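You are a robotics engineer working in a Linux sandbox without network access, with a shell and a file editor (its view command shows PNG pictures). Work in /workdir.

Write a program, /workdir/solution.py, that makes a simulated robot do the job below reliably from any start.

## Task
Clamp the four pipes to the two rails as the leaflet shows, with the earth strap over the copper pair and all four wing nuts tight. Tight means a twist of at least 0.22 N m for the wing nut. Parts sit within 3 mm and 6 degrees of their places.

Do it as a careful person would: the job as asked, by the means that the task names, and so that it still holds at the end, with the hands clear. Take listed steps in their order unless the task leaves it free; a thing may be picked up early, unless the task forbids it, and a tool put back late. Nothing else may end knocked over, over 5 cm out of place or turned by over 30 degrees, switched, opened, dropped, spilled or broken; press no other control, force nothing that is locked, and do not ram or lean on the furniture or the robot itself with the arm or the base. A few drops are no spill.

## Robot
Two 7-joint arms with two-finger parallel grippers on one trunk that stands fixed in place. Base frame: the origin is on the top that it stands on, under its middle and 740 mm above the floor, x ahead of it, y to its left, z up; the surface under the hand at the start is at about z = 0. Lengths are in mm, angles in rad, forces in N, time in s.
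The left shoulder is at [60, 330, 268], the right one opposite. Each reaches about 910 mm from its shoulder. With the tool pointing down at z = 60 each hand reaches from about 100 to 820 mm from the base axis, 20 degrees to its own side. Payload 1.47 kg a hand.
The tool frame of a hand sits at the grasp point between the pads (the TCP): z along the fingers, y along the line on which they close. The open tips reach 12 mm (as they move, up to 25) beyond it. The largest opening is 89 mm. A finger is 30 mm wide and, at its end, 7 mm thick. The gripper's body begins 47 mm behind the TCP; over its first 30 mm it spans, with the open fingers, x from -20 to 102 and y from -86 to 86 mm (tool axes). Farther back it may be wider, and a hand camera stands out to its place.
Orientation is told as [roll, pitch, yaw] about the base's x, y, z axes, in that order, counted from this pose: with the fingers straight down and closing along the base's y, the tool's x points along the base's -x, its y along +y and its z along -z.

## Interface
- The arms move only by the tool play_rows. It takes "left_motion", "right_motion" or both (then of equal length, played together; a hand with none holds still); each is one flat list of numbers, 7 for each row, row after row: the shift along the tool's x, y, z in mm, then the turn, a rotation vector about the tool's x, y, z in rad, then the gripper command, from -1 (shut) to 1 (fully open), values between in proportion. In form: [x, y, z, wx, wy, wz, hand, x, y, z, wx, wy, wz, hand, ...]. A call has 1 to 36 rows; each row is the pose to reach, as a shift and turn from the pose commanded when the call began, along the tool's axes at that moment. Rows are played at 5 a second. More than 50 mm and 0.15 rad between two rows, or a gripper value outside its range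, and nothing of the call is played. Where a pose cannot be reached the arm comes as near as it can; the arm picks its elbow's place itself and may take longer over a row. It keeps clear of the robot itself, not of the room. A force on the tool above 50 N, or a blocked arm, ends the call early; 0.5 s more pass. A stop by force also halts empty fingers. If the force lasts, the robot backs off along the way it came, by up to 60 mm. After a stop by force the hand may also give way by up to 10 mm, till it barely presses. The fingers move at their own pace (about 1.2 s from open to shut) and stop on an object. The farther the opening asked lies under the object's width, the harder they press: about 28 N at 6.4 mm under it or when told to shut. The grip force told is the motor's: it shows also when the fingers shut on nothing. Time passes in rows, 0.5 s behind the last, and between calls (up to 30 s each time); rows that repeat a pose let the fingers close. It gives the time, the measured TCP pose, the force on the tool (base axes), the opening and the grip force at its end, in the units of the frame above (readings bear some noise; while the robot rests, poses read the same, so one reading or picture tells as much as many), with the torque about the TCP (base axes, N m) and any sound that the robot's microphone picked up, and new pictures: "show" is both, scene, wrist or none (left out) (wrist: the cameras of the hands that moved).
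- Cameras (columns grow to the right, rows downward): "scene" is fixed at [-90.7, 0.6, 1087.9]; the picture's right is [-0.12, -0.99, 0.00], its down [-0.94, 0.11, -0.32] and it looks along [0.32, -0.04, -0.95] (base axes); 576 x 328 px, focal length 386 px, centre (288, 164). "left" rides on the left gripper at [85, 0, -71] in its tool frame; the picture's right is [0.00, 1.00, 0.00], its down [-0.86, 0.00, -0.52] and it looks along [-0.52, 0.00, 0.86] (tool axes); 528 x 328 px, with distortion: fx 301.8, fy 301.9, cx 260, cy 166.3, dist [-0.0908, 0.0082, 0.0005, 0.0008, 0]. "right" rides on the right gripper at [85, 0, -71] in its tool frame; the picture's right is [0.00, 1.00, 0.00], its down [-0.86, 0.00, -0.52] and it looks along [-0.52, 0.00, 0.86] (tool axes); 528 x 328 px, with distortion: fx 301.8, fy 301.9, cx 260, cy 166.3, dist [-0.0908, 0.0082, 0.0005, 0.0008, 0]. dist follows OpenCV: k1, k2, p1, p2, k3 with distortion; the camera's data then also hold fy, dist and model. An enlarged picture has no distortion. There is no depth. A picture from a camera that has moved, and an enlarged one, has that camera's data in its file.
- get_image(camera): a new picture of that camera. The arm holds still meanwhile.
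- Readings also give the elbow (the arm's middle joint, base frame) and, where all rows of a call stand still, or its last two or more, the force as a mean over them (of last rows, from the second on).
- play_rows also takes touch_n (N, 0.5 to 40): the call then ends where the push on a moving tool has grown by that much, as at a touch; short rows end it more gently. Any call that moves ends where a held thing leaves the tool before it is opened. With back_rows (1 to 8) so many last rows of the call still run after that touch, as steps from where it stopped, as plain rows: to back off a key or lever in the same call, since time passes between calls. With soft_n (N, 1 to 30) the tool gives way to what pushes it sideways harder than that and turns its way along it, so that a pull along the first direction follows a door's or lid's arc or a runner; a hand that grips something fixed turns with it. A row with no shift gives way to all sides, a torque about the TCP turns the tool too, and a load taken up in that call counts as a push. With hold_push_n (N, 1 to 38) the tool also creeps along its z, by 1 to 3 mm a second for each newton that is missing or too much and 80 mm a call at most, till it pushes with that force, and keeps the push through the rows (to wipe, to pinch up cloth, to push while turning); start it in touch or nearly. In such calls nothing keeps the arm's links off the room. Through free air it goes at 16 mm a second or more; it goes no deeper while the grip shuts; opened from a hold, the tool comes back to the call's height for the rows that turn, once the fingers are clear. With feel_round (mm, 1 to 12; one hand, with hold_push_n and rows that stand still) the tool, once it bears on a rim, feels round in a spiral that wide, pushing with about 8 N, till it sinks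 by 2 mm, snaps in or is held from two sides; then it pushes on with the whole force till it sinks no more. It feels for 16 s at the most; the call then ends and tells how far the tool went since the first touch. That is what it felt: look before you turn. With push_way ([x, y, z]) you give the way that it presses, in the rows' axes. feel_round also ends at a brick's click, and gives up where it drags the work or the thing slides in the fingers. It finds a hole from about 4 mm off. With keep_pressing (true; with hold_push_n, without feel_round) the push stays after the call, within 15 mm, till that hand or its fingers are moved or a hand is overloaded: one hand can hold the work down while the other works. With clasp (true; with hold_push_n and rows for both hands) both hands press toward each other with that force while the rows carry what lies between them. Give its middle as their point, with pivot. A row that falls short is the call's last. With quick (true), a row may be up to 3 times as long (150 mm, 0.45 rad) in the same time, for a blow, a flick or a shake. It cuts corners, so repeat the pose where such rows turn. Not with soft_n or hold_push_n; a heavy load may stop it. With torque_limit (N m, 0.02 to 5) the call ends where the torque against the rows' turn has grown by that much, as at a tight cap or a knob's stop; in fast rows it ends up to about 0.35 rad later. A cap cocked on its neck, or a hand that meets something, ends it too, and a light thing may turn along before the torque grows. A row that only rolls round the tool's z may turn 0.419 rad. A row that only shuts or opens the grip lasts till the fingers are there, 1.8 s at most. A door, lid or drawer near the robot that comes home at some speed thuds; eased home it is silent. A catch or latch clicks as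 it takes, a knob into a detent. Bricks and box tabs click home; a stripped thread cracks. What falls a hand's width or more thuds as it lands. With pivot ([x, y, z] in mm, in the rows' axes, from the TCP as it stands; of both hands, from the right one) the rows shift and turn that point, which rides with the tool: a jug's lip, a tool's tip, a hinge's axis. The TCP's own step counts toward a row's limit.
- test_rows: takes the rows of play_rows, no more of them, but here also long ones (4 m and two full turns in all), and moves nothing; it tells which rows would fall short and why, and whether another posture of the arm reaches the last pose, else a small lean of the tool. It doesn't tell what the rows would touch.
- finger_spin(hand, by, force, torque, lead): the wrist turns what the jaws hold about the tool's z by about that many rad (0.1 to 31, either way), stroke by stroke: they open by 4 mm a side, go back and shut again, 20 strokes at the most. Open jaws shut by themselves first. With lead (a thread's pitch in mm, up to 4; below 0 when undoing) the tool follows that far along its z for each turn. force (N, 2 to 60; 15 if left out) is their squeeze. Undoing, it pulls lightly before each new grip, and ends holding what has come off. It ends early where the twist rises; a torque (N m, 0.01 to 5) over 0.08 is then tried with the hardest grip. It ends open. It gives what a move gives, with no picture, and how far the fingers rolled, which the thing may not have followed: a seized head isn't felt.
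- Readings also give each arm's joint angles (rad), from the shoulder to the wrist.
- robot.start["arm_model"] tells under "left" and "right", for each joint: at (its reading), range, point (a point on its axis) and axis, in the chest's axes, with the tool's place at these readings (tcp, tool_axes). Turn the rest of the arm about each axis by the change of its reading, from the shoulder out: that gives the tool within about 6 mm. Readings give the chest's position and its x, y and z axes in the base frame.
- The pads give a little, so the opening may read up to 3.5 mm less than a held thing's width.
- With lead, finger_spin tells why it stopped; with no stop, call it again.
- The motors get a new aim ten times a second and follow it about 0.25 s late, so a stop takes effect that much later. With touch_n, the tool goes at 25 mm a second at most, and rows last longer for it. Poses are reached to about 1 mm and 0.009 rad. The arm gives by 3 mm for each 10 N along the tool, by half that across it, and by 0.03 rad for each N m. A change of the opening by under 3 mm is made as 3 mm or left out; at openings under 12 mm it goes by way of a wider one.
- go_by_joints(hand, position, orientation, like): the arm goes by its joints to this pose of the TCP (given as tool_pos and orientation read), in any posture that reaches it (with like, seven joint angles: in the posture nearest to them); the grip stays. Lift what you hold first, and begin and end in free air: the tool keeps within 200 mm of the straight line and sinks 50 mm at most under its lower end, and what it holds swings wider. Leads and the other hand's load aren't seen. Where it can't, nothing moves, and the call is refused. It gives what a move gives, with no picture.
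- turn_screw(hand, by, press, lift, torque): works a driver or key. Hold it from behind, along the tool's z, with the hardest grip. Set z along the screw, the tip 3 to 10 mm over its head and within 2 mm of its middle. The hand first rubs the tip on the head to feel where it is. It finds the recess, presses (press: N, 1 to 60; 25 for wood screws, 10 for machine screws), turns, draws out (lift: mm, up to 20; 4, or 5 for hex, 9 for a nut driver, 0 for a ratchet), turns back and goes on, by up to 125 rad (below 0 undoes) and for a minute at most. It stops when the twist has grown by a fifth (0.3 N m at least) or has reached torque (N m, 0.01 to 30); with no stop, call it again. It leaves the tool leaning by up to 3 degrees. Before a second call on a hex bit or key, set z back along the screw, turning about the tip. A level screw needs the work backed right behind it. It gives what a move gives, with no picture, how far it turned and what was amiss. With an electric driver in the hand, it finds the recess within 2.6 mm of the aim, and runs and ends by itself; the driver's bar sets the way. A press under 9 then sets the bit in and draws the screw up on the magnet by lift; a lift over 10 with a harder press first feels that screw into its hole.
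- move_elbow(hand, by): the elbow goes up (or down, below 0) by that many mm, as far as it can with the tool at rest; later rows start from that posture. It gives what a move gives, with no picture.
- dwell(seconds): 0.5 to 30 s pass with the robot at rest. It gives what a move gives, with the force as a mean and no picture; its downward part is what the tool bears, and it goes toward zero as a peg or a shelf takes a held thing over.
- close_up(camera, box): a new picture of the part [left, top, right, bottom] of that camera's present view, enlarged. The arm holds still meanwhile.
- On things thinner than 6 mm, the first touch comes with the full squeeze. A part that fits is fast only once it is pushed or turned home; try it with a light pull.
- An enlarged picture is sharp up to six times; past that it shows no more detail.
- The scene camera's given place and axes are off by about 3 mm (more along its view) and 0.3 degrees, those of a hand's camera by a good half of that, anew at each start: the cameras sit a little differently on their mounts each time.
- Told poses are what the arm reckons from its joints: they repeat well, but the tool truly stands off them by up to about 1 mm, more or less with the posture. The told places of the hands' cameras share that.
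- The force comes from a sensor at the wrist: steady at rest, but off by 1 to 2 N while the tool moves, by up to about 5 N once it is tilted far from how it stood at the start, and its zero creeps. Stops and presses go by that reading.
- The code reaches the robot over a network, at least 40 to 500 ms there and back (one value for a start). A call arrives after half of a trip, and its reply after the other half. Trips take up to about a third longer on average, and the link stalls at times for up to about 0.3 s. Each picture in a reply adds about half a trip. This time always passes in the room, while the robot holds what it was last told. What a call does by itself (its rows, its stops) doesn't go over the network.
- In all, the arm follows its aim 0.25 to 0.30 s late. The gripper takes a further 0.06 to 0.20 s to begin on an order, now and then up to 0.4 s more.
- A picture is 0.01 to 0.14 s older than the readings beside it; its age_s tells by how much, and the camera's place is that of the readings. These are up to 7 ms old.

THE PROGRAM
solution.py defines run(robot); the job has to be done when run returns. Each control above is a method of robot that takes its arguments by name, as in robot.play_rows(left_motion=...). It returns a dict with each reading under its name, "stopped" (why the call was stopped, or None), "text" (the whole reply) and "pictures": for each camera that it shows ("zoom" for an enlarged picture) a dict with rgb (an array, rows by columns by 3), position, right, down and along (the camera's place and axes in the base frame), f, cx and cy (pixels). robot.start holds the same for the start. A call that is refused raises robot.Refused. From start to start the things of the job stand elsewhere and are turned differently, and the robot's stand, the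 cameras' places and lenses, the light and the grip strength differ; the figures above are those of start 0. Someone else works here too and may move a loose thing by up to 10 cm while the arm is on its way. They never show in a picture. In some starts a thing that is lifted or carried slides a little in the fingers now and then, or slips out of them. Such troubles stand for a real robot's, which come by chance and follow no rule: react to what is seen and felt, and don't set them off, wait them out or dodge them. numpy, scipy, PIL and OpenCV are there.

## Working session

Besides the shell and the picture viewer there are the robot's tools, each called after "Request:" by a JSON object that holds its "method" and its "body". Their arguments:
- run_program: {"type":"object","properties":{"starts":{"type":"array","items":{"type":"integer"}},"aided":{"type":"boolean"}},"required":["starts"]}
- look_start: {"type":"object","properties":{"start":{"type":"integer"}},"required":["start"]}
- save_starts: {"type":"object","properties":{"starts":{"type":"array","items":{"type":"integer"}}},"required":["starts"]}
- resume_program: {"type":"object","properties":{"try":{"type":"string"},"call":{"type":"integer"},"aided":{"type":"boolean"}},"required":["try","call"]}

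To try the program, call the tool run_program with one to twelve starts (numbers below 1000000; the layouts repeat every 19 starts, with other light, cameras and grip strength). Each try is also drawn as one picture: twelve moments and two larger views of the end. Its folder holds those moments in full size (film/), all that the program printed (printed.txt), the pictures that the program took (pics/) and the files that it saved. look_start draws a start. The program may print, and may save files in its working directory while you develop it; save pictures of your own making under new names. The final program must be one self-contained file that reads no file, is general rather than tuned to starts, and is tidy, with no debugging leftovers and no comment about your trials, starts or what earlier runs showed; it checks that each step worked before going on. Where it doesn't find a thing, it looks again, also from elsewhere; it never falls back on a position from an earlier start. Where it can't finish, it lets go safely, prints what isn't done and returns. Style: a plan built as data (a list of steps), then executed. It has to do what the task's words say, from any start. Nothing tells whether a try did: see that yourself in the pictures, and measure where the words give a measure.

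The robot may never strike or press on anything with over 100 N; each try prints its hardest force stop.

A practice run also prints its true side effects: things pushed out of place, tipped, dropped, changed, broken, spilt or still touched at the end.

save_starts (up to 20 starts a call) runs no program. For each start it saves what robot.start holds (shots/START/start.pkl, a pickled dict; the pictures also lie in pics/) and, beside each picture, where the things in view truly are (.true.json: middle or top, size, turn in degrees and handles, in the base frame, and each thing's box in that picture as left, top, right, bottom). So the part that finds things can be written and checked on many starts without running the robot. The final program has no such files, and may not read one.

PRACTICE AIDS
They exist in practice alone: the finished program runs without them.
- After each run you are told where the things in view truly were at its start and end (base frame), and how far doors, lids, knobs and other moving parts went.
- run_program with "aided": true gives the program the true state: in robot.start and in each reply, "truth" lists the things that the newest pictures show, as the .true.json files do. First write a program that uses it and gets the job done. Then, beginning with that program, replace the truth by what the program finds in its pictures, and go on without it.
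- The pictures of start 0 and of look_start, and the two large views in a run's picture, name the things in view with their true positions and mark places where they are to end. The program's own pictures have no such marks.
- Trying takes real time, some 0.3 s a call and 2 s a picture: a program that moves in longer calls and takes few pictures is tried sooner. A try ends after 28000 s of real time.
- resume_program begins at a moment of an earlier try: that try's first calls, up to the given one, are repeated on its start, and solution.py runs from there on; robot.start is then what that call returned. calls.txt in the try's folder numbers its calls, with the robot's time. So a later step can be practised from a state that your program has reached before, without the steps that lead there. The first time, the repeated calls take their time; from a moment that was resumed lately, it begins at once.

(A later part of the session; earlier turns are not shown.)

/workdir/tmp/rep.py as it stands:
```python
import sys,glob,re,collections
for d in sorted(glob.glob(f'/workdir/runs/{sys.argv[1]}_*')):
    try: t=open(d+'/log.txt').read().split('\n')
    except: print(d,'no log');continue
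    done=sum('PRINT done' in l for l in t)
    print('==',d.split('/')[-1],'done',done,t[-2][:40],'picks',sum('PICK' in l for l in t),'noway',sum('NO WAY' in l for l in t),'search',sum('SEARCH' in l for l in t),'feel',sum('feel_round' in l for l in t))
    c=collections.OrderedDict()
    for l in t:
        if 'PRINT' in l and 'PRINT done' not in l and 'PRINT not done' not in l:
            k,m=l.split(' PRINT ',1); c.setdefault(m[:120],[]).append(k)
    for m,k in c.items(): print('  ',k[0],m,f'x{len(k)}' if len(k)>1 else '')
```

Request:
{"method": "run_program", "body": {"starts": [195,237,238,239,240,241,242,243,244,245]}}

```text
start 195: the program ran to its end; ended at 1747 s after 965 calls; force stops 0; side effects: none; picture: runs/074_start195/film.png
truly, at the start (base frame, mm): small clamp saddle middle [94.0, 88.0, 11.0], turned 179.0 degrees; small clamp top middle [143.0, -33.0, 11.0], turned -49.0 degrees; hot copper pipe middle [340.0, 303.0, 17.0], turned -90.0 degrees; small clamp saddle middle [238.0, -129.0, 11.0], turned -36.0 degrees; small clamp top middle [614.0, -203.0, 11.0], turned -65.0 degrees; cold copper pipe middle [340.0, 353.0, 17.0], turned -90.0 degrees; large clamp saddle middle [103.0, -153.0, 14.0], turned -60.0 degrees; large clamp top middle [380.0, -107.0, 13.0], turned 170.0 degrees; waste pipe middle [340.0, 408.0, 22.0], turned -90.0 degrees; large clamp top middle [407.0, -324.0, 13.0], turned 108.0 degrees; waste pipe middle [340.0, 469.0, 22.0], turned -90.0 degrees; earth strap middle [150.0, 248.0, 10.0], turned -4.0 degrees; wing nut middle [135.0, 175.0, 7.0], turned 30.0 degrees; wing nut middle [447.0, 4.0, 7.0], turned -2.0 degrees; leaflet middle [620.0, 138.0, 133.0], turned -87.0 degrees
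truly, at the end (base frame, mm): small clamp saddle middle [276.0, 152.0, 32.0], turned -90.0 degrees; small clamp top middle [275.0, 152.0, 53.0], turned -90.0 degrees; hot copper pipe middle [339.0, 173.0, 43.0], turned -90.0 degrees; small clamp saddle middle [405.0, 152.0, 32.0], turned -90.0 degrees; small clamp top middle [406.0, 153.0, 54.0], turned 90.0 degrees; cold copper pipe middle [339.0, 131.0, 43.0], turned -90.0 degrees; large clamp saddle middle [275.0, 35.0, 35.0], turned -90.0 degrees; large clamp top middle [276.0, 34.0, 61.0], turned -90.0 degrees; waste pipe middle [339.0, 60.0, 48.0], turned -90.0 degrees; large clamp saddle middle [406.0, 34.0, 35.0], turned 90.0 degrees; large clamp top middle [406.0, 34.0, 61.0], turned -90.0 degrees; waste pipe middle [340.0, 8.0, 48.0], turned -90.0 degrees; earth strap middle [339.0, 152.0, 74.0], turned -179.0 degrees; wing nut middle [405.0, 34.0, 84.0], turned 32.0 degrees; wing nut middle [275.0, 34.0, 84.0], turned 83.0 degrees; wing nut middle [275.0, 152.0, 77.0], turned -3.0 degrees
end 1747.0 959

start 237: the program ran to its end; ended at 1501 s after 926 calls; force stops 0; side effects: none; picture: runs/074_start237/film.png
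truly, at the start (base frame, mm): small clamp saddle middle [180.0, 115.0, 11.0], turned 111.0 degrees; small clamp top middle [222.0, -105.0, 11.0], turned -35.0 degrees; hot copper pipe middle [340.0, 403.0, 17.0], turned -90.0 degrees; small clamp saddle middle [111.0, 103.0, 11.0], turned -77.0 degrees; small clamp top middle [104.0, -141.0, 11.0], turned -32.0 degrees; cold copper pipe middle [340.0, 453.0, 17.0], turned -90.0 degrees; large clamp saddle middle [209.0, -2.0, 14.0], turned -7.0 degrees; large clamp top middle [354.0, -140.0, 13.0], turned -79.0 degrees; waste pipe middle [340.0, 508.0, 22.0], turned -90.0 degrees; large clamp saddle middle [204.0, -288.0, 14.0], turned 175.0 degrees; large clamp top middle [495.0, -170.0, 13.0], turned 11.0 degrees; waste pipe middle [340.0, 569.0, 22.0], turned -90.0 degrees; wing nut middle [476.0, 219.0, 7.0], turned -172.0 degrees; wing nut middle [421.0, -97.0, 7.0], turned -130.0 degrees; leaflet middle [614.0, 103.0, 133.0], turned -91.0 degrees
truly, at the end (base frame, mm): small clamp saddle middle [405.0, 253.0, 32.0], turned 90.0 degrees; small clamp top middle [406.0, 252.0, 54.0], turned -90.0 degrees; hot copper pipe middle [341.0, 273.0, 43.0], turned -90.0 degrees; small clamp saddle middle [275.0, 252.0, 32.0], turned -90.0 degrees; small clamp top middle [275.0, 252.0, 53.0], turned -90.0 degrees; cold copper pipe middle [340.0, 231.0, 43.0], turned -90.0 degrees; large clamp saddle middle [275.0, 134.0, 35.0], turned 90.0 degrees; large clamp top middle [276.0, 134.0, 61.0], turned -90.0 degrees; waste pipe middle [340.0, 109.0, 48.0], turned -90.0 degrees; large clamp saddle middle [405.0, 135.0, 35.0], turned 90.0 degrees; large clamp top middle [405.0, 135.0, 61.0], turned 90.0 degrees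; waste pipe middle [340.0, 161.0, 48.0], turned -90.0 degrees; earth strap middle [340.0, 252.0, 74.0], turned -179.0 degrees; wing nut middle [275.0, 252.0, 77.0], turned -175.0 degrees; wing nut middle [405.0, 252.0, 77.0], turned 108.0 degrees; wing nut middle [275.0, 134.0, 84.0], turned 85.0 degrees
end 1501.1 907

start 238: the program ran to its end; ended at 1525 s after 971 calls; force stops 0; side effects: none; picture: runs/074_start238/film.png
truly, at the start (base frame, mm): small clamp saddle middle [424.0, -291.0, 11.0], turned 22.0 degrees; small clamp top middle [324.0, -285.0, 11.0], turned -54.0 degrees; hot copper pipe middle [340.0, 153.0, 17.0], turned -90.0 degrees; small clamp saddle middle [165.0, -157.0, 11.0], turned -90.0 degrees; small clamp top middle [310.0, -393.0, 11.0], turned -138.0 degrees; cold copper pipe middle [340.0, 203.0, 17.0], turned -90.0 degrees; large clamp saddle middle [264.0, -515.0, 14.0], turned 126.0 degrees; large clamp top middle [540.0, -326.0, 13.0], turned -127.0 degrees; waste pipe middle [340.0, 258.0, 22.0], turned -90.0 degrees; large clamp saddle middle [207.0, -379.0, 14.0], turned -131.0 degrees; large clamp top middle [410.0, -421.0, 13.0], turned -86.0 degrees; waste pipe middle [340.0, 319.0, 22.0], turned -90.0 degrees; earth strap middle [135.0, 210.0, 10.0], turned -105.0 degrees; wing nut middle [488.0, 11.0, 7.0], turned 100.0 degrees; wing nut middle [83.0, -146.0, 7.0], turned 8.0 degrees; wing nut middle [125.0, -59.0, 7.0], turned 17.0 degrees
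truly, at the end (base frame, mm): small clamp saddle middle [276.0, 1.0, 32.0], turned 90.0 degrees; small clamp top middle [275.0, 1.0, 53.0], turned 90.0 degrees; hot copper pipe middle [341.0, 22.0, 43.0], turned -90.0 degrees; small clamp saddle middle [405.0, 1.0, 32.0], turned -90.0 degrees; small clamp top middle [406.0, 1.0, 54.0], turned -90.0 degrees; cold copper pipe middle [340.0, -20.0, 43.0], turned -90.0 degrees; large clamp saddle middle [406.0, -116.0, 35.0], turned -90.0 degrees; large clamp top middle [405.0, -116.0, 61.0], turned -90.0 degrees; waste pipe middle [340.0, -90.0, 48.0], turned -90.0 degrees; large clamp saddle middle [276.0, -116.0, 35.0], turned 90.0 degrees; large clamp top middle [276.0, -117.0, 61.0], turned 90.0 degrees; waste pipe middle [340.0, -142.0, 48.0], turned -90.0 degrees; earth strap middle [340.0, 1.0, 74.0], turned -180.0 degrees; wing nut middle [275.0, 2.0, 77.0], turned -6.0 degrees; wing nut middle [405.0, -116.0, 84.0], turned 76.0 degrees; wing nut middle [275.0, -116.0, 84.0], turned 85.0 degrees
end 1525.2 948

start 239: the program ran to its end; ended at 2022 s after 962 calls; force stops 0; side effects: none; picture: runs/074_start239/film.png
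truly, at the start (base frame, mm): small clamp saddle middle [46.0, 151.0, 11.0], turned 160.0 degrees; hot copper pipe middle [340.0, 403.0, 17.0], turned -90.0 degrees; small clamp saddle middle [308.0, 5.0, 11.0], turned -33.0 degrees; small clamp top middle [413.0, -72.0, 11.0], turned -53.0 degrees; cold copper pipe middle [340.0, 453.0, 17.0], turned -90.0 degrees; large clamp saddle middle [120.0, -75.0, 14.0], turned 45.0 degrees; large clamp top middle [378.0, -174.0, 13.0], turned -41.0 degrees; waste pipe middle [340.0, 508.0, 22.0], turned -90.0 degrees; large clamp saddle middle [219.0, -116.0, 14.0], turned -62.0 degrees; large clamp top middle [495.0, -96.0, 13.0], turned -104.0 degrees; waste pipe middle [340.0, 569.0, 22.0], turned -90.0 degrees; earth strap middle [201.0, 350.0, 10.0], turned 86.0 degrees; wing nut middle [467.0, 338.0, 7.0], turned 95.0 degrees; wing nut middle [479.0, 108.0, 7.0], turned 112.0 degrees; wing nut middle [143.0, 127.0, 7.0], turned 95.0 degrees; leaflet middle [642.0, 226.0, 133.0], turned -95.0 degrees
truly, at the end (base frame, mm): small clamp saddle middle [275.0, 252.0, 32.0], turned 90.0 degrees; small clamp top middle [405.0, 253.0, 53.0], turned 90.0 degrees; hot copper pipe middle [340.0, 274.0, 43.0], turned -90.0 degrees; small clamp saddle middle [406.0, 253.0, 32.0], turned 90.0 degrees; small clamp top middle [276.0, 253.0, 54.0], turned -90.0 degrees; cold copper pipe middle [340.0, 232.0, 43.0], turned -90.0 degrees; large clamp saddle middle [275.0, 134.0, 35.0], turned 90.0 degrees; large clamp top middle [405.0, 134.0, 61.0], turned 90.0 degrees; waste pipe middle [340.0, 160.0, 48.0], turned -90.0 degrees; large clamp saddle middle [405.0, 134.0, 35.0], turned -90.0 degrees; large clamp top middle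 [274.0, 134.0, 61.0], turned -90.0 degrees; waste pipe middle [340.0, 108.0, 48.0], turned -90.0 degrees; earth strap middle [341.0, 253.0, 74.0], turned 0.0 degrees; wing nut middle [275.0, 134.0, 84.0], turned 89.0 degrees; wing nut middle [275.0, 252.0, 77.0], turned 125.0 degrees; wing nut middle [405.0, 134.0, 84.0], turned -134.0 degrees
end 2022.0 962

start 240: the program ran to its end; ended at 1653 s after 898 calls; force stops 0; side effects: none; picture: runs/074_start240/film.png
truly, at the start (base frame, mm): small clamp saddle middle [440.0, -332.0, 11.0], turned -50.0 degrees; small clamp top middle [299.0, -592.0, 11.0], turned -13.0 degrees; hot copper pipe middle [340.0, 103.0, 17.0], turned -90.0 degrees; small clamp saddle middle [318.0, -321.0, 11.0], turned -72.0 degrees; small clamp top middle [465.0, -187.0, 11.0], turned 104.0 degrees; cold copper pipe middle [340.0, 153.0, 17.0], turned -90.0 degrees; large clamp saddle middle [252.0, -359.0, 14.0], turned -89.0 degrees; large clamp top middle [115.0, -436.0, 13.0], turned 31.0 degrees; waste pipe middle [340.0, 208.0, 22.0], turned -90.0 degrees; large clamp saddle middle [253.0, -458.0, 14.0], turned -26.0 degrees; large clamp top middle [565.0, -404.0, 13.0], turned 79.0 degrees; waste pipe middle [340.0, 269.0, 22.0], turned -90.0 degrees; wing nut middle [181.0, -35.0, 7.0], turned -173.0 degrees; wing nut middle [172.0, -302.0, 7.0], turned 44.0 degrees; wing nut middle [118.0, -64.0, 7.0], turned -2.0 degrees; wing nut middle [85.0, -118.0, 7.0], turned 1.0 degrees
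truly, at the end (base frame, mm): small clamp saddle middle [275.0, -48.0, 32.0], turned 90.0 degrees; small clamp top middle [405.0, -47.0, 54.0], turned 90.0 degrees; hot copper pipe middle [339.0, -26.0, 43.0], turned -90.0 degrees; small clamp saddle middle [405.0, -47.0, 32.0], turned 90.0 degrees; small clamp top middle [275.0, -48.0, 53.0], turned 90.0 degrees; cold copper pipe middle [339.0, -68.0, 43.0], turned -90.0 degrees; large clamp saddle middle [405.0, -166.0, 35.0], turned -90.0 degrees; large clamp top middle [405.0, -166.0, 61.0], turned 90.0 degrees; waste pipe middle [339.0, -192.0, 48.0], turned -90.0 degrees; large clamp saddle middle [275.0, -166.0, 35.0], turned 90.0 degrees; large clamp top middle [275.0, -166.0, 61.0], turned 90.0 degrees; waste pipe middle [340.0, -140.0, 48.0], turned -90.0 degrees; earth strap middle [340.0, -48.0, 74.0], turned -179.0 degrees; wing nut middle [405.0, -48.0, 77.0], turned -55.0 degrees; wing nut middle [275.0, -48.0, 77.0], turned 173.0 degrees; wing nut middle [275.0, -166.0, 84.0], turned -95.0 degrees
end 1653.1 898

start 241: the program ran to its end; ended at 1638 s after 851 calls; force stops 0; side effects: none; picture: runs/074_start241/film.png
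truly, at the start (base frame, mm): small clamp saddle middle [54.0, 153.0, 11.0], turned 65.0 degrees; hot copper pipe middle [340.0, 403.0, 17.0], turned -90.0 degrees; small clamp saddle middle [181.0, 208.0, 11.0], turned -59.0 degrees; small clamp top middle [400.0, -53.0, 11.0], turned 59.0 degrees; cold copper pipe middle [340.0, 453.0, 17.0], turned -90.0 degrees; large clamp saddle middle [239.0, 40.0, 14.0], turned 137.0 degrees; large clamp top middle [472.0, -258.0, 13.0], turned 116.0 degrees; waste pipe middle [340.0, 508.0, 22.0], turned -90.0 degrees; large clamp saddle middle [69.0, -106.0, 14.0], turned 92.0 degrees; large clamp top middle [359.0, -183.0, 13.0], turned -52.0 degrees; waste pipe middle [340.0, 569.0, 22.0], turned -90.0 degrees; wing nut middle [176.0, 301.0, 7.0], turned -62.0 degrees; wing nut middle [464.0, 316.0, 7.0], turned -40.0 degrees; wing nut middle [297.0, -71.0, 7.0], turned 72.0 degrees; wing nut middle [459.0, 33.0, 7.0], turned 141.0 degrees
truly, at the end (base frame, mm): small clamp saddle middle [405.0, 252.0, 32.0], turned -90.0 degrees; small clamp top middle [405.0, 252.0, 54.0], turned 90.0 degrees; hot copper pipe middle [340.0, 273.0, 43.0], turned -90.0 degrees; small clamp saddle middle [275.0, 252.0, 32.0], turned 90.0 degrees; small clamp top middle [275.0, 252.0, 54.0], turned 90.0 degrees; cold copper pipe middle [340.0, 231.0, 43.0], turned -90.0 degrees; large clamp saddle middle [405.0, 134.0, 35.0], turned 90.0 degrees; large clamp top middle [405.0, 135.0, 61.0], turned -90.0 degrees; waste pipe middle [340.0, 161.0, 48.0], turned -90.0 degrees; large clamp saddle middle [275.0, 135.0, 35.0], turned 90.0 degrees; large clamp top middle [275.0, 135.0, 61.0], turned 90.0 degrees; waste pipe middle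 [340.0, 109.0, 48.0], turned -90.0 degrees; earth strap middle [340.0, 252.0, 74.0], turned -180.0 degrees; wing nut middle [405.0, 134.0, 84.0], turned -103.0 degrees; wing nut middle [275.0, 252.0, 77.0], turned -62.0 degrees; wing nut middle [275.0, 134.0, 84.0], turned 85.0 degrees
end 1637.8 849

start 242: the program ran to its end; ended at 1639 s after 900 calls; force stops 0; side effects: none; picture: runs/074_start242/film.png
truly, at the start (base frame, mm): small clamp saddle middle [204.0, -448.0, 11.0], turned 99.0 degrees; small clamp top middle [46.0, -604.0, 11.0], turned 65.0 degrees; hot copper pipe middle [340.0, 3.0, 17.0], turned -90.0 degrees; small clamp saddle middle [377.0, -429.0, 11.0], turned -3.0 degrees; small clamp top middle [476.0, -558.0, 11.0], turned 96.0 degrees; cold copper pipe middle [340.0, 53.0, 17.0], turned -90.0 degrees; large clamp saddle middle [186.0, -558.0, 14.0], turned -50.0 degrees; large clamp top middle [368.0, -510.0, 13.0], turned -53.0 degrees; waste pipe middle [340.0, 108.0, 22.0], turned -90.0 degrees; large clamp saddle middle [249.0, -690.0, 14.0], turned -144.0 degrees; large clamp top middle [424.0, -658.0, 13.0], turned -39.0 degrees; waste pipe middle [340.0, 169.0, 22.0], turned -90.0 degrees; earth strap middle [13.0, -132.0, 10.0], turned -57.0 degrees; wing nut middle [454.0, -160.0, 7.0], turned -32.0 degrees; wing nut middle [470.0, -383.0, 7.0], turned 149.0 degrees; lock bolt middle [212.0, -914.0, 32.0], turned -90.0 degrees
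truly, at the end (base frame, mm): small clamp saddle middle [405.0, -147.0, 32.0], turned -90.0 degrees; small clamp top middle [275.0, -147.0, 54.0], turned -90.0 degrees; hot copper pipe middle [340.0, -126.0, 43.0], turned -90.0 degrees; small clamp saddle middle [275.0, -147.0, 32.0], turned 90.0 degrees; small clamp top middle [405.0, -147.0, 53.0], turned -90.0 degrees; cold copper pipe middle [340.0, -168.0, 43.0], turned -90.0 degrees; large clamp saddle middle [405.0, -265.0, 35.0], turned 90.0 degrees; large clamp top middle [405.0, -265.0, 61.0], turned 90.0 degrees; waste pipe middle [340.0, -239.0, 48.0], turned -90.0 degrees; large clamp saddle middle [274.0, -265.0, 35.0], turned 90.0 degrees; large clamp top middle [275.0, -265.0, 61.0], turned 90.0 degrees; waste pipe middle [340.0, -291.0, 48.0], turned -90.0 degrees; earth strap middle [341.0, -147.0, 74.0], turned 0.0 degrees; wing nut middle [405.0, -266.0, 84.0], turned 47.0 degrees; wing nut middle [405.0, -148.0, 77.0], turned 43.0 degrees; wing nut middle [275.0, -148.0, 77.0], turned -43.0 degrees
end 1638.6 900

start 243: the program ran to its end; ended at 1785 s after 1076 calls; force stops 0; side effects: none; picture: runs/074_start243/film.png
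truly, at the start (base frame, mm): small clamp saddle middle [172.0, -565.0, 11.0], turned -75.0 degrees; small clamp top middle [575.0, -762.0, 11.0], turned -63.0 degrees; hot copper pipe middle [340.0, -197.0, 17.0], turned -90.0 degrees; small clamp saddle middle [293.0, -674.0, 11.0], turned 134.0 degrees; small clamp top middle [456.0, -611.0, 11.0], turned -94.0 degrees; cold copper pipe middle [340.0, -147.0, 17.0], turned -90.0 degrees; large clamp saddle middle [53.0, -579.0, 14.0], turned 72.0 degrees; large clamp top middle [112.0, -740.0, 13.0], turned 100.0 degrees; waste pipe middle [340.0, -92.0, 22.0], turned -90.0 degrees; large clamp saddle middle [203.0, -727.0, 14.0], turned -104.0 degrees; large clamp top middle [393.0, -755.0, 13.0], turned 123.0 degrees; waste pipe middle [340.0, -31.0, 22.0], turned -90.0 degrees; wing nut middle [150.0, -381.0, 7.0], turned 9.0 degrees; wing nut middle [204.0, -295.0, 7.0], turned -124.0 degrees; wing nut middle [233.0, -389.0, 7.0], turned 22.0 degrees; wing nut middle [193.0, -450.0, 7.0], turned -154.0 degrees
truly, at the end (base frame, mm): small clamp saddle middle [406.0, -347.0, 32.0], turned -90.0 degrees; small clamp top middle [406.0, -347.0, 53.0], turned -90.0 degrees; hot copper pipe middle [340.0, -326.0, 43.0], turned -90.0 degrees; small clamp saddle middle [276.0, -347.0, 32.0], turned 90.0 degrees; small clamp top middle [276.0, -347.0, 54.0], turned -90.0 degrees; cold copper pipe middle [340.0, -368.0, 43.0], turned -90.0 degrees; large clamp saddle middle [406.0, -466.0, 35.0], turned 90.0 degrees; large clamp top middle [276.0, -466.0, 61.0], turned 90.0 degrees; waste pipe middle [339.0, -440.0, 48.0], turned -90.0 degrees; large clamp saddle middle [275.0, -465.0, 35.0], turned -90.0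 degrees; large clamp top middle [406.0, -466.0, 61.0], turned 90.0 degrees; waste pipe middle [340.0, -492.0, 48.0], turned -90.0 degrees; earth strap middle [340.0, -347.0, 74.0], turned 0.0 degrees; wing nut middle [405.0, -466.0, 84.0], turned -118.0 degrees; wing nut middle [405.0, -348.0, 77.0], turned 29.0 degrees; wing nut middle [275.0, -466.0, 84.0], turned 133.0 degrees
end 1784.9 1076

start 244: the program ran to its end; ended at 1618 s after 817 calls; force stops 0; side effects: none; picture: runs/074_start244/film.png
truly, at the start (base frame, mm): small clamp saddle middle [184.0, -528.0, 11.0], turned -35.0 degrees; small clamp top middle [528.0, -652.0, 11.0], turned -107.0 degrees; hot copper pipe middle [340.0, -97.0, 17.0], turned -90.0 degrees; small clamp saddle middle [351.0, -621.0, 11.0], turned -119.0 degrees; small clamp top middle [342.0, -523.0, 11.0], turned 72.0 degrees; cold copper pipe middle [340.0, -47.0, 17.0], turned -90.0 degrees; large clamp saddle middle [65.0, -689.0, 14.0], turned 171.0 degrees; large clamp top middle [321.0, -733.0, 13.0], turned -143.0 degrees; waste pipe middle [340.0, 8.0, 22.0], turned -90.0 degrees; large clamp saddle middle [53.0, -540.0, 14.0], turned -118.0 degrees; large clamp top middle [466.0, -543.0, 13.0], turned -81.0 degrees; waste pipe middle [340.0, 69.0, 22.0], turned -90.0 degrees; earth strap middle [161.0, -142.0, 10.0], turned 117.0 degrees; wing nut middle [105.0, -444.0, 7.0], turned 9.0 degrees; wing nut middle [480.0, -282.0, 7.0], turned -156.0 degrees; wing nut middle [195.0, -276.0, 7.0], turned 71.0 degrees
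truly, at the end (base frame, mm): small clamp saddle middle [405.0, -248.0, 32.0], turned 90.0 degrees; small clamp top middle [406.0, -247.0, 54.0], turned 90.0 degrees; hot copper pipe middle [339.0, -227.0, 43.0], turned -90.0 degrees; small clamp saddle middle [276.0, -248.0, 32.0], turned 90.0 degrees; small clamp top middle [276.0, -248.0, 54.0], turned -90.0 degrees; cold copper pipe middle [340.0, -269.0, 43.0], turned -90.0 degrees; large clamp saddle middle [406.0, -366.0, 35.0], turned 90.0 degrees; large clamp top middle [276.0, -365.0, 61.0], turned -90.0 degrees; waste pipe middle [341.0, -392.0, 48.0], turned -91.0 degrees; large clamp saddle middle [275.0, -365.0, 35.0], turned -90.0 degrees; large clamp top middle [406.0, -366.0, 61.0], turned -90.0 degrees; waste pipe middle [340.0, -340.0, 48.0], turned -91.0 degrees; earth strap middle [341.0, -248.0, 74.0], turned -180.0 degrees; wing nut middle [405.0, -248.0, 77.0], turned 139.0 degrees; wing nut middle [405.0, -366.0, 84.0], turned -120.0 degrees; wing nut middle [275.0, -366.0, 84.0], turned -96.0 degrees
end 1617.9 817

start 245: the program ran to its end; ended at 1510 s after 871 calls; force stops 0; side effects: none; picture: runs/074_start245/film.png
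truly, at the start (base frame, mm): small clamp saddle middle [453.0, -598.0, 11.0], turned 4.0 degrees; small clamp top middle [465.0, -743.0, 11.0], turned -166.0 degrees; hot copper pipe middle [340.0, -197.0, 17.0], turned -90.0 degrees; small clamp saddle middle [226.0, -641.0, 11.0], turned -19.0 degrees; small clamp top middle [311.0, -684.0, 11.0], turned -106.0 degrees; cold copper pipe middle [340.0, -147.0, 17.0], turned -90.0 degrees; large clamp saddle middle [57.0, -519.0, 14.0], turned -43.0 degrees; large clamp top middle [158.0, -835.0, 13.0], turned -68.0 degrees; waste pipe middle [340.0, -92.0, 22.0], turned -90.0 degrees; large clamp saddle middle [329.0, -795.0, 14.0], turned 110.0 degrees; large clamp top middle [426.0, -888.0, 13.0], turned -26.0 degrees; waste pipe middle [340.0, -31.0, 22.0], turned -90.0 degrees; earth strap middle [175.0, -62.0, 10.0], turned -74.0 degrees; wing nut middle [229.0, -515.0, 7.0], turned 55.0 degrees; wing nut middle [79.0, -739.0, 7.0], turned -66.0 degrees; wing nut middle [212.0, -296.0, 7.0], turned -86.0 degrees
truly, at the end (base frame, mm): small clamp saddle middle [276.0, -349.0, 32.0], turned -90.0 degrees; small clamp top middle [405.0, -348.0, 54.0], turned 90.0 degrees; hot copper pipe middle [340.0, -328.0, 43.0], turned -90.0 degrees; small clamp saddle middle [405.0, -349.0, 32.0], turned -90.0 degrees; small clamp top middle [275.0, -349.0, 53.0], turned -90.0 degrees; cold copper pipe middle [340.0, -370.0, 43.0], turned -90.0 degrees; large clamp saddle middle [405.0, -467.0, 35.0], turned 90.0 degrees; large clamp top middle [275.0, -467.0, 61.0], turned -90.0 degrees; waste pipe middle [340.0, -493.0, 48.0], turned -90.0 degrees; large clamp saddle middle [275.0, -467.0, 35.0], turned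 90.0 degrees; large clamp top middle [406.0, -467.0, 61.0], turned -90.0 degrees; waste pipe middle [339.0, -441.0, 48.0], turned -90.0 degrees; earth strap middle [339.0, -349.0, 74.0], turned -180.0 degrees; wing nut middle [275.0, -466.0, 85.0], turned 122.0 degrees; wing nut middle [405.0, -466.0, 85.0], turned -99.0 degrees; wing nut middle [275.0, -348.0, 77.0], turned -167.0 degrees
end 1509.5 860
```

```bash
cd /workdir; python3 tmp/rep.py 074; grep -h -A1 "'hold_push_n': 4}" runs/074_*/log.txt | grep "touch_n': 8" | cut -c1-150 | head -50; grep -h TWIST runs/074_*/log.txt | awk '{print $(NF-4),$(NF-3),$(NF-2),$NF}' | tr '\n' ';'
```

```text
== 074_start195 done 23 [1747|959] END cpu 92.571995886 rss 258 picks 23 noway 0 search 2 feel 0
   [1511|858] wing nut on the far large top: the wing nut slipped out of the fingers 
== 074_start237 done 23 [1501|907] END cpu 83.190945393 rss 236 picks 22 noway 1 search 0 feel 2
== 074_start238 done 23 [1525|948] END cpu 89.193375454 rss 243 picks 23 noway 1 search 3 feel 1
   [195|140] large saddle on the near rail: the fingers met something on the way to the large saddle 
   [226|171] large saddle on the far rail: the large saddle isn't where it was seen 
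   [267|211] room beside the plate: the wing nut slipped out of the fingers 
== 074_start239 done 23 [2022|962] END cpu 91.032208091 rss 242 picks 25 noway 0 search 2 feel 1
   [147|69] small saddle on the near rail: the small saddle slipped out of the fingers 
   [521|272] room beside the plate: the wing nut slipped out of the fingers 
== 074_start240 done 23 [1653|898] END cpu 85.093573895 rss 240 picks 23 noway 0 search 0 feel 0
== 074_start241 done 23 [1638|849] END cpu 91.133353702 rss 239 picks 20 noway 0 search 2 feel 1
== 074_start242 done 23 [1639|900] END cpu 94.713001583 rss 240 picks 22 noway 0 search 2 feel 3
   [357|227] room beside the plate: the wing nut slipped out of the fingers 
== 074_start243 done 23 [1785|1076] END cpu 175.43300229 rss 263 picks 26 noway 0 search 8 feel 0
   [465|326] room beside the plate: the fingers shut on 0 mm instead of 21 mm 
   [868|639] wing nut on the near small top: the wing nut slipped out of the fingers 
   [1161|783] wing nut on the far small top: the wing nut slipped out of the fingers 
   [1606|998] wing nut on the far large top: the wing nut slipped out of the fingers 
== 074_start244 done 23 [1618|817] END cpu 83.399604812 rss 242 picks 22 noway 0 search 2 feel 2
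   [259|156] large saddle on the far rail: the large saddle isn't where it was seen x2
   [275|167] large saddle on the far rail: the fingers shut on 0 mm instead of 30 mm 
== 074_start245 done 23 [1510|860] END cpu 91.131072296 rss 239 picks 23 noway 0 search 3 feel 1
   [316|223] room beside the plate: the wing nut slipped out of the fingers 
   [1297|781] wing nut on the far large top: the wing nut slipped out of the fingers 
[729|508]     play l {'touch_n': 8} [274.9 152.6 111.8] F [-0.6  1.  -0.9] Tz 0.01 w 3.8 q7 -1.157 ['st 8 (left hand): touch']
[1024|649]     play r {'touch_n': 8} [405.5 152.  110.3] F [-1.7 -0.4 -2.2] Tz 0.0 w 3.8 q7 0.063 ['st 10 (right hand): touch']
[1291|778]     play l {'touch_n': 8} [274.9  33.5 118.9] F [-3.4  4.  -1.6] Tz 0.03 w 3.8 q7 -1.141 ['st 8 (left hand): touch']
[1579|902]     play l {'touch_n': 8} [404.5  34.3 117.5] F [ 3.8 -1.9 -1.5] Tz 0.04 w 3.8 q7 0.73 ['st 8 (left hand): touch']
[686|533]     play l {'touch_n': 8} [275.2 251.5 111.2] F [-0.3 -0.4  0.3] Tz 0.0 w 4.1 q7 -1.141 ['st 7 (left hand): touch']
[905|641]     play l {'touch_n': 8} [404.6 251.8 109.7] F [0.6 0.2 0. ] Tz 0.0 w 4.1 q7 0.785 ['st 8 (left hand): touch']
[1127|748]     play l {'touch_n': 8} [274.9 132.7 119. ] F [1.1 0.4 0.9] Tz 0.04 w 4.1 q7 -1.143 ['st 7 (left hand): touch']
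[1355|855]     play l {'touch_n': 8} [405.7 134.  118.1] F [1.2 0.3 0.7] Tz -0.02 w 4.1 q7 0.808 ['st 7 (left hand): touch']
[702|568]     play l {'touch_n': 8} [274.9   2.3 111.3] F [ 0.6 -0.3 -0.7] Tz 0.02 w 4.0 q7 -1.107 ['st 7 (left hand): touch']
[919|675]     play r {'touch_n': 8} [405.    1.6 109.9] F [-2.6  0.4  1. ] Tz 0.02 w 4.0 q7 -0.031 ['st 8 (right hand): touch']
[1136|785]     play l {'touch_n': 8} [ 274.8 -115.5  118.9] F [ 0.8 -0.7 -0.2] Tz 0.03 w 4.0 q7 -0.922 ['st 9 (left hand): touch']
[1359|892]     play r {'touch_n': 8} [ 405.2 -116.3  117.4] F [-5.1 -0.8 -0.6] Tz 0.0 w 4.0 q7 -0.243 ['st 7 (right hand): touch']
[964|544]     play l {'touch_n': 8} [274.8 252.8 111.1] F [ 1.1 -0.6  0.3] Tz -0.02 w 4.0 q7 -1.478 ['st 5 (left hand): touch']
[1238|650]     play r {'touch_n': 8} [405.1 251.3 110.2] F [-0.1 -0.2 -1.1] Tz 0.01 w 4.0 q7 0.138 ['st 11 (right hand): touch']
[1568|792]     play l {'touch_n': 8} [275.1 134.6 118.5] F [ 0.6 -0.3  0.1] Tz -0.02 w 4.0 q7 -1.124 ['st 5 (left hand): touch']
[1858|910]     play l {'touch_n': 8} [405.  134.  117.6] F [-1.5 -2.3  0.9] Tz 0.0 w 4.0 q7 0.792 ['st 9 (left hand): touch']
[744|519]     play l {'touch_n': 8} [275.3 -47.2 111.4] F [ 0.1 -0.1 -0.6] Tz -0.01 w 4.0 q7 -1.051 ['st 8 (left hand): touch']
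[1002|633]     play r {'touch_n': 8} [404.3 -48.1 110. ] F [-0.5  0.5 -0.7] Tz -0.01 w 4.0 q7 -0.106 ['st 9 (right hand): touch']
[1224|736]     play l {'touch_n': 8} [ 274.7 -165.8  119.4] F [ 0.1 -0.1 -0.4] Tz 0.01 w 4.0 q7 -0.82 ['st 8 (left hand): touch']
[1471|836]     play r {'touch_n': 8} [ 405.1 -165.4  118. ] F [-0.1  1.2  0.4] Tz -0.01 w 4.0 q7 -0.37 ['st 7 (right hand): touch']
[822|533]     play l {'touch_n': 8} [274.8 251.8 111.7] F [ 0.3  0.5 -0.2] Tz -0.01 w 4.1 q7 -1.485 ['st 7 (left hand): touch']
[1029|613]     play l {'touch_n': 8} [405.2 252.  110.2] F [-0.3  1.   0. ] Tz -0.03 w 4.1 q7 0.798 ['st 7 (left hand): touch']
[1247|712]     play l {'touch_n': 8} [275.  133.9 119.6] F [-0.3  1.3  0.1] Tz -0.01 w 4.1 q7 -1.145 ['st 7 (left hand): touch']
[1457|791]     play r {'touch_n': 8} [404.2 134.1 117.2] F [-0.6  1.   0.2] Tz -0.02 w 4.1 q7 0.063 ['st 9 (right hand): touch']
[690|483]     play r {'touch_n': 8} [ 275.1 -146.9  111.9] F [ 0.6 -0.7  0.8] Tz -0.01 w 4.0 q7 2.344 ['st 6 (right hand): touch']
[944|593]     play r {'touch_n': 8} [ 404.8 -148.4  110. ] F [ 0.3 -0.3  0.7] Tz -0.02 w 4.0 q7 -0.33 ['st 6 (right hand): touch']
[1206|720]     play l {'touch_n': 8} [ 274.8 -265.9  118.5] F [-0.6  2.1 -2.4] Tz 0.03 w 4.0 q7 -0.702 ['st 10 (left hand): touch']
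[1481|847]     play r {'touch_n': 8} [ 405.1 -266.1  117.6] F [ 0.2 -0.5  1. ] Tz -0.02 w 4.0 q7 -0.147 ['st 7 (right hand): touch']
[960|697]     play r {'touch_n': 8} [ 275.5 -347.3  112.7] F [-1.1  0.4  0.1] Tz 0.01 w 4.1 q7 1.457 ['st 6 (right hand): touch']
[1202|810]     play r {'touch_n': 8} [ 405.5 -347.5  110. ] F [-0.2  0.6  0.5] Tz -0.03 w 4.1 q7 -0.883 ['st 7 (right hand): touch']
[1399|910]     play r {'touch_n': 8} [ 275.2 -465.6  118.3] F [-0.1 -0.2  0.7] Tz 0.01 w 4.1 q7 0.415 ['st 6 (right hand): touch']
[1640|1026]     play r {'touch_n': 8} [ 404.8 -465.9  117.5] F [ 0.3 -2.5  1.7] Tz 0.02 w 4.1 q7 -0.618 ['st 6 (right hand): touch']
[876|545]     play r {'touch_n': 8} [ 274.8 -248.8  110.9] F [ 0.1  1.1 -0.1] Tz -0.01 w 4.1 q7 2.143 ['st 7 (right hand): touch']
[1076|620]     play r {'touch_n': 8} [ 404.9 -247.7  109.8] F [ 0.2  1.  -0.5] Tz 0.0 w 4.1 q7 -0.361 ['st 7 (right hand): touch']
[1254|692]     play r {'touch_n': 8} [ 274.8 -366.5  118.9] F [-2.2  0.9 -0.9] Tz 0.02 w 4.1 q7 1.627 ['st 6 (right hand): touch']
[1457|764]     play r {'touch_n': 8} [ 405.2 -365.5  117.1] F [-0.5  1.1 -0.6] Tz -0.01 w 4.1 q7 -0.702 ['st 7 (right hand): touch']
[667|495]     play r {'touch_n': 8} [ 274.9 -347.9  111.7] F [ 0.3 -0.5 -0.1] Tz -0.03 w 4.0 q7 1.47 ['st 6 (right hand): touch']
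[886|593]     play r {'touch_n': 8} [ 405.2 -347.2  109.8] F [ 0.3  0.1 -0.6] Tz -0.01 w 4.0 q7 -0.901 ['st 7 (right hand): touch']
[1093|696]     play r {'touch_n': 8} [ 274.5 -466.7  119. ] F [ 0.4 -1.  -0.7] Tz -0.03 w 4.0 q7 1.244 ['st 6 (right hand): touch']
[1354|809]     play r {'touch_n': 8} [ 406.  -465.1  117. ] F [ 2.4 -1.3 -1.6] Tz -0.01 w 4.0 q7 -0.827 ['st 6 (right hand): touch']
0.42/w4.5 0.41/w4.5 0.47/w4.5 20.7;0.35/w4.5 0.42/w4.5 0.48/w4.5 21.1;0.39/w4.5 0.44/w4.5 0.54/w4.5 20.8;0.40/w4.5 0.43/w4.5 0.42/w4.5 21.3;0.41 0.43 0.48 24.5;0.40 0.42 0.43 25.3;0.32 0.48 0.48 25.2;0.35 0.41 0.49 25.0;0.38 0.43 0.45 26.0;0.38 0.45 0.56 26.6;0.38 0.41 0.45 26.1;0.44 0.35 0.52 25.0;0.33 0.49 0.51 26.3;0.40 0.43 0.44 25.5;0.31 0.38 0.47 26.2;0.39 0.39 0.54 26.0;0.37 0.44 0.44 25.5;0.35 0.45 0.43 26.2;0.42 0.39 0.51 25.6;0.36 0.40 0.51 25.7;0.35 0.41 0.43 26.2;0.40 0.41 0.50 25.9;0.41 0.40 0.51 25.7;0.36 0.46 0.40 26.1;0.40 0.43 0.47 19.1;0.40 0.43 0.44 19.2;0.39 0.44 0.52/w4.8 19.1;0.35 0.39 0.53 19.0;0.34 0.50 0.40 26.6;0.38 0.43 0.45 25.9;0.38 0.41 0.47 25.7;0.40 0.35 0.50 26.1;0.34 0.46 0.39 25.1;0.38 0.44 0.46 25.1;0.39 0.37 0.48 25.2;0.34 0.45 0.54 24.6;0.35 0.45 0.40 25.8;0.40 0.39 0.50 25.8;0.26 0.41 0.43 25.7;0.34 0.44 0.47 26.1;
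```

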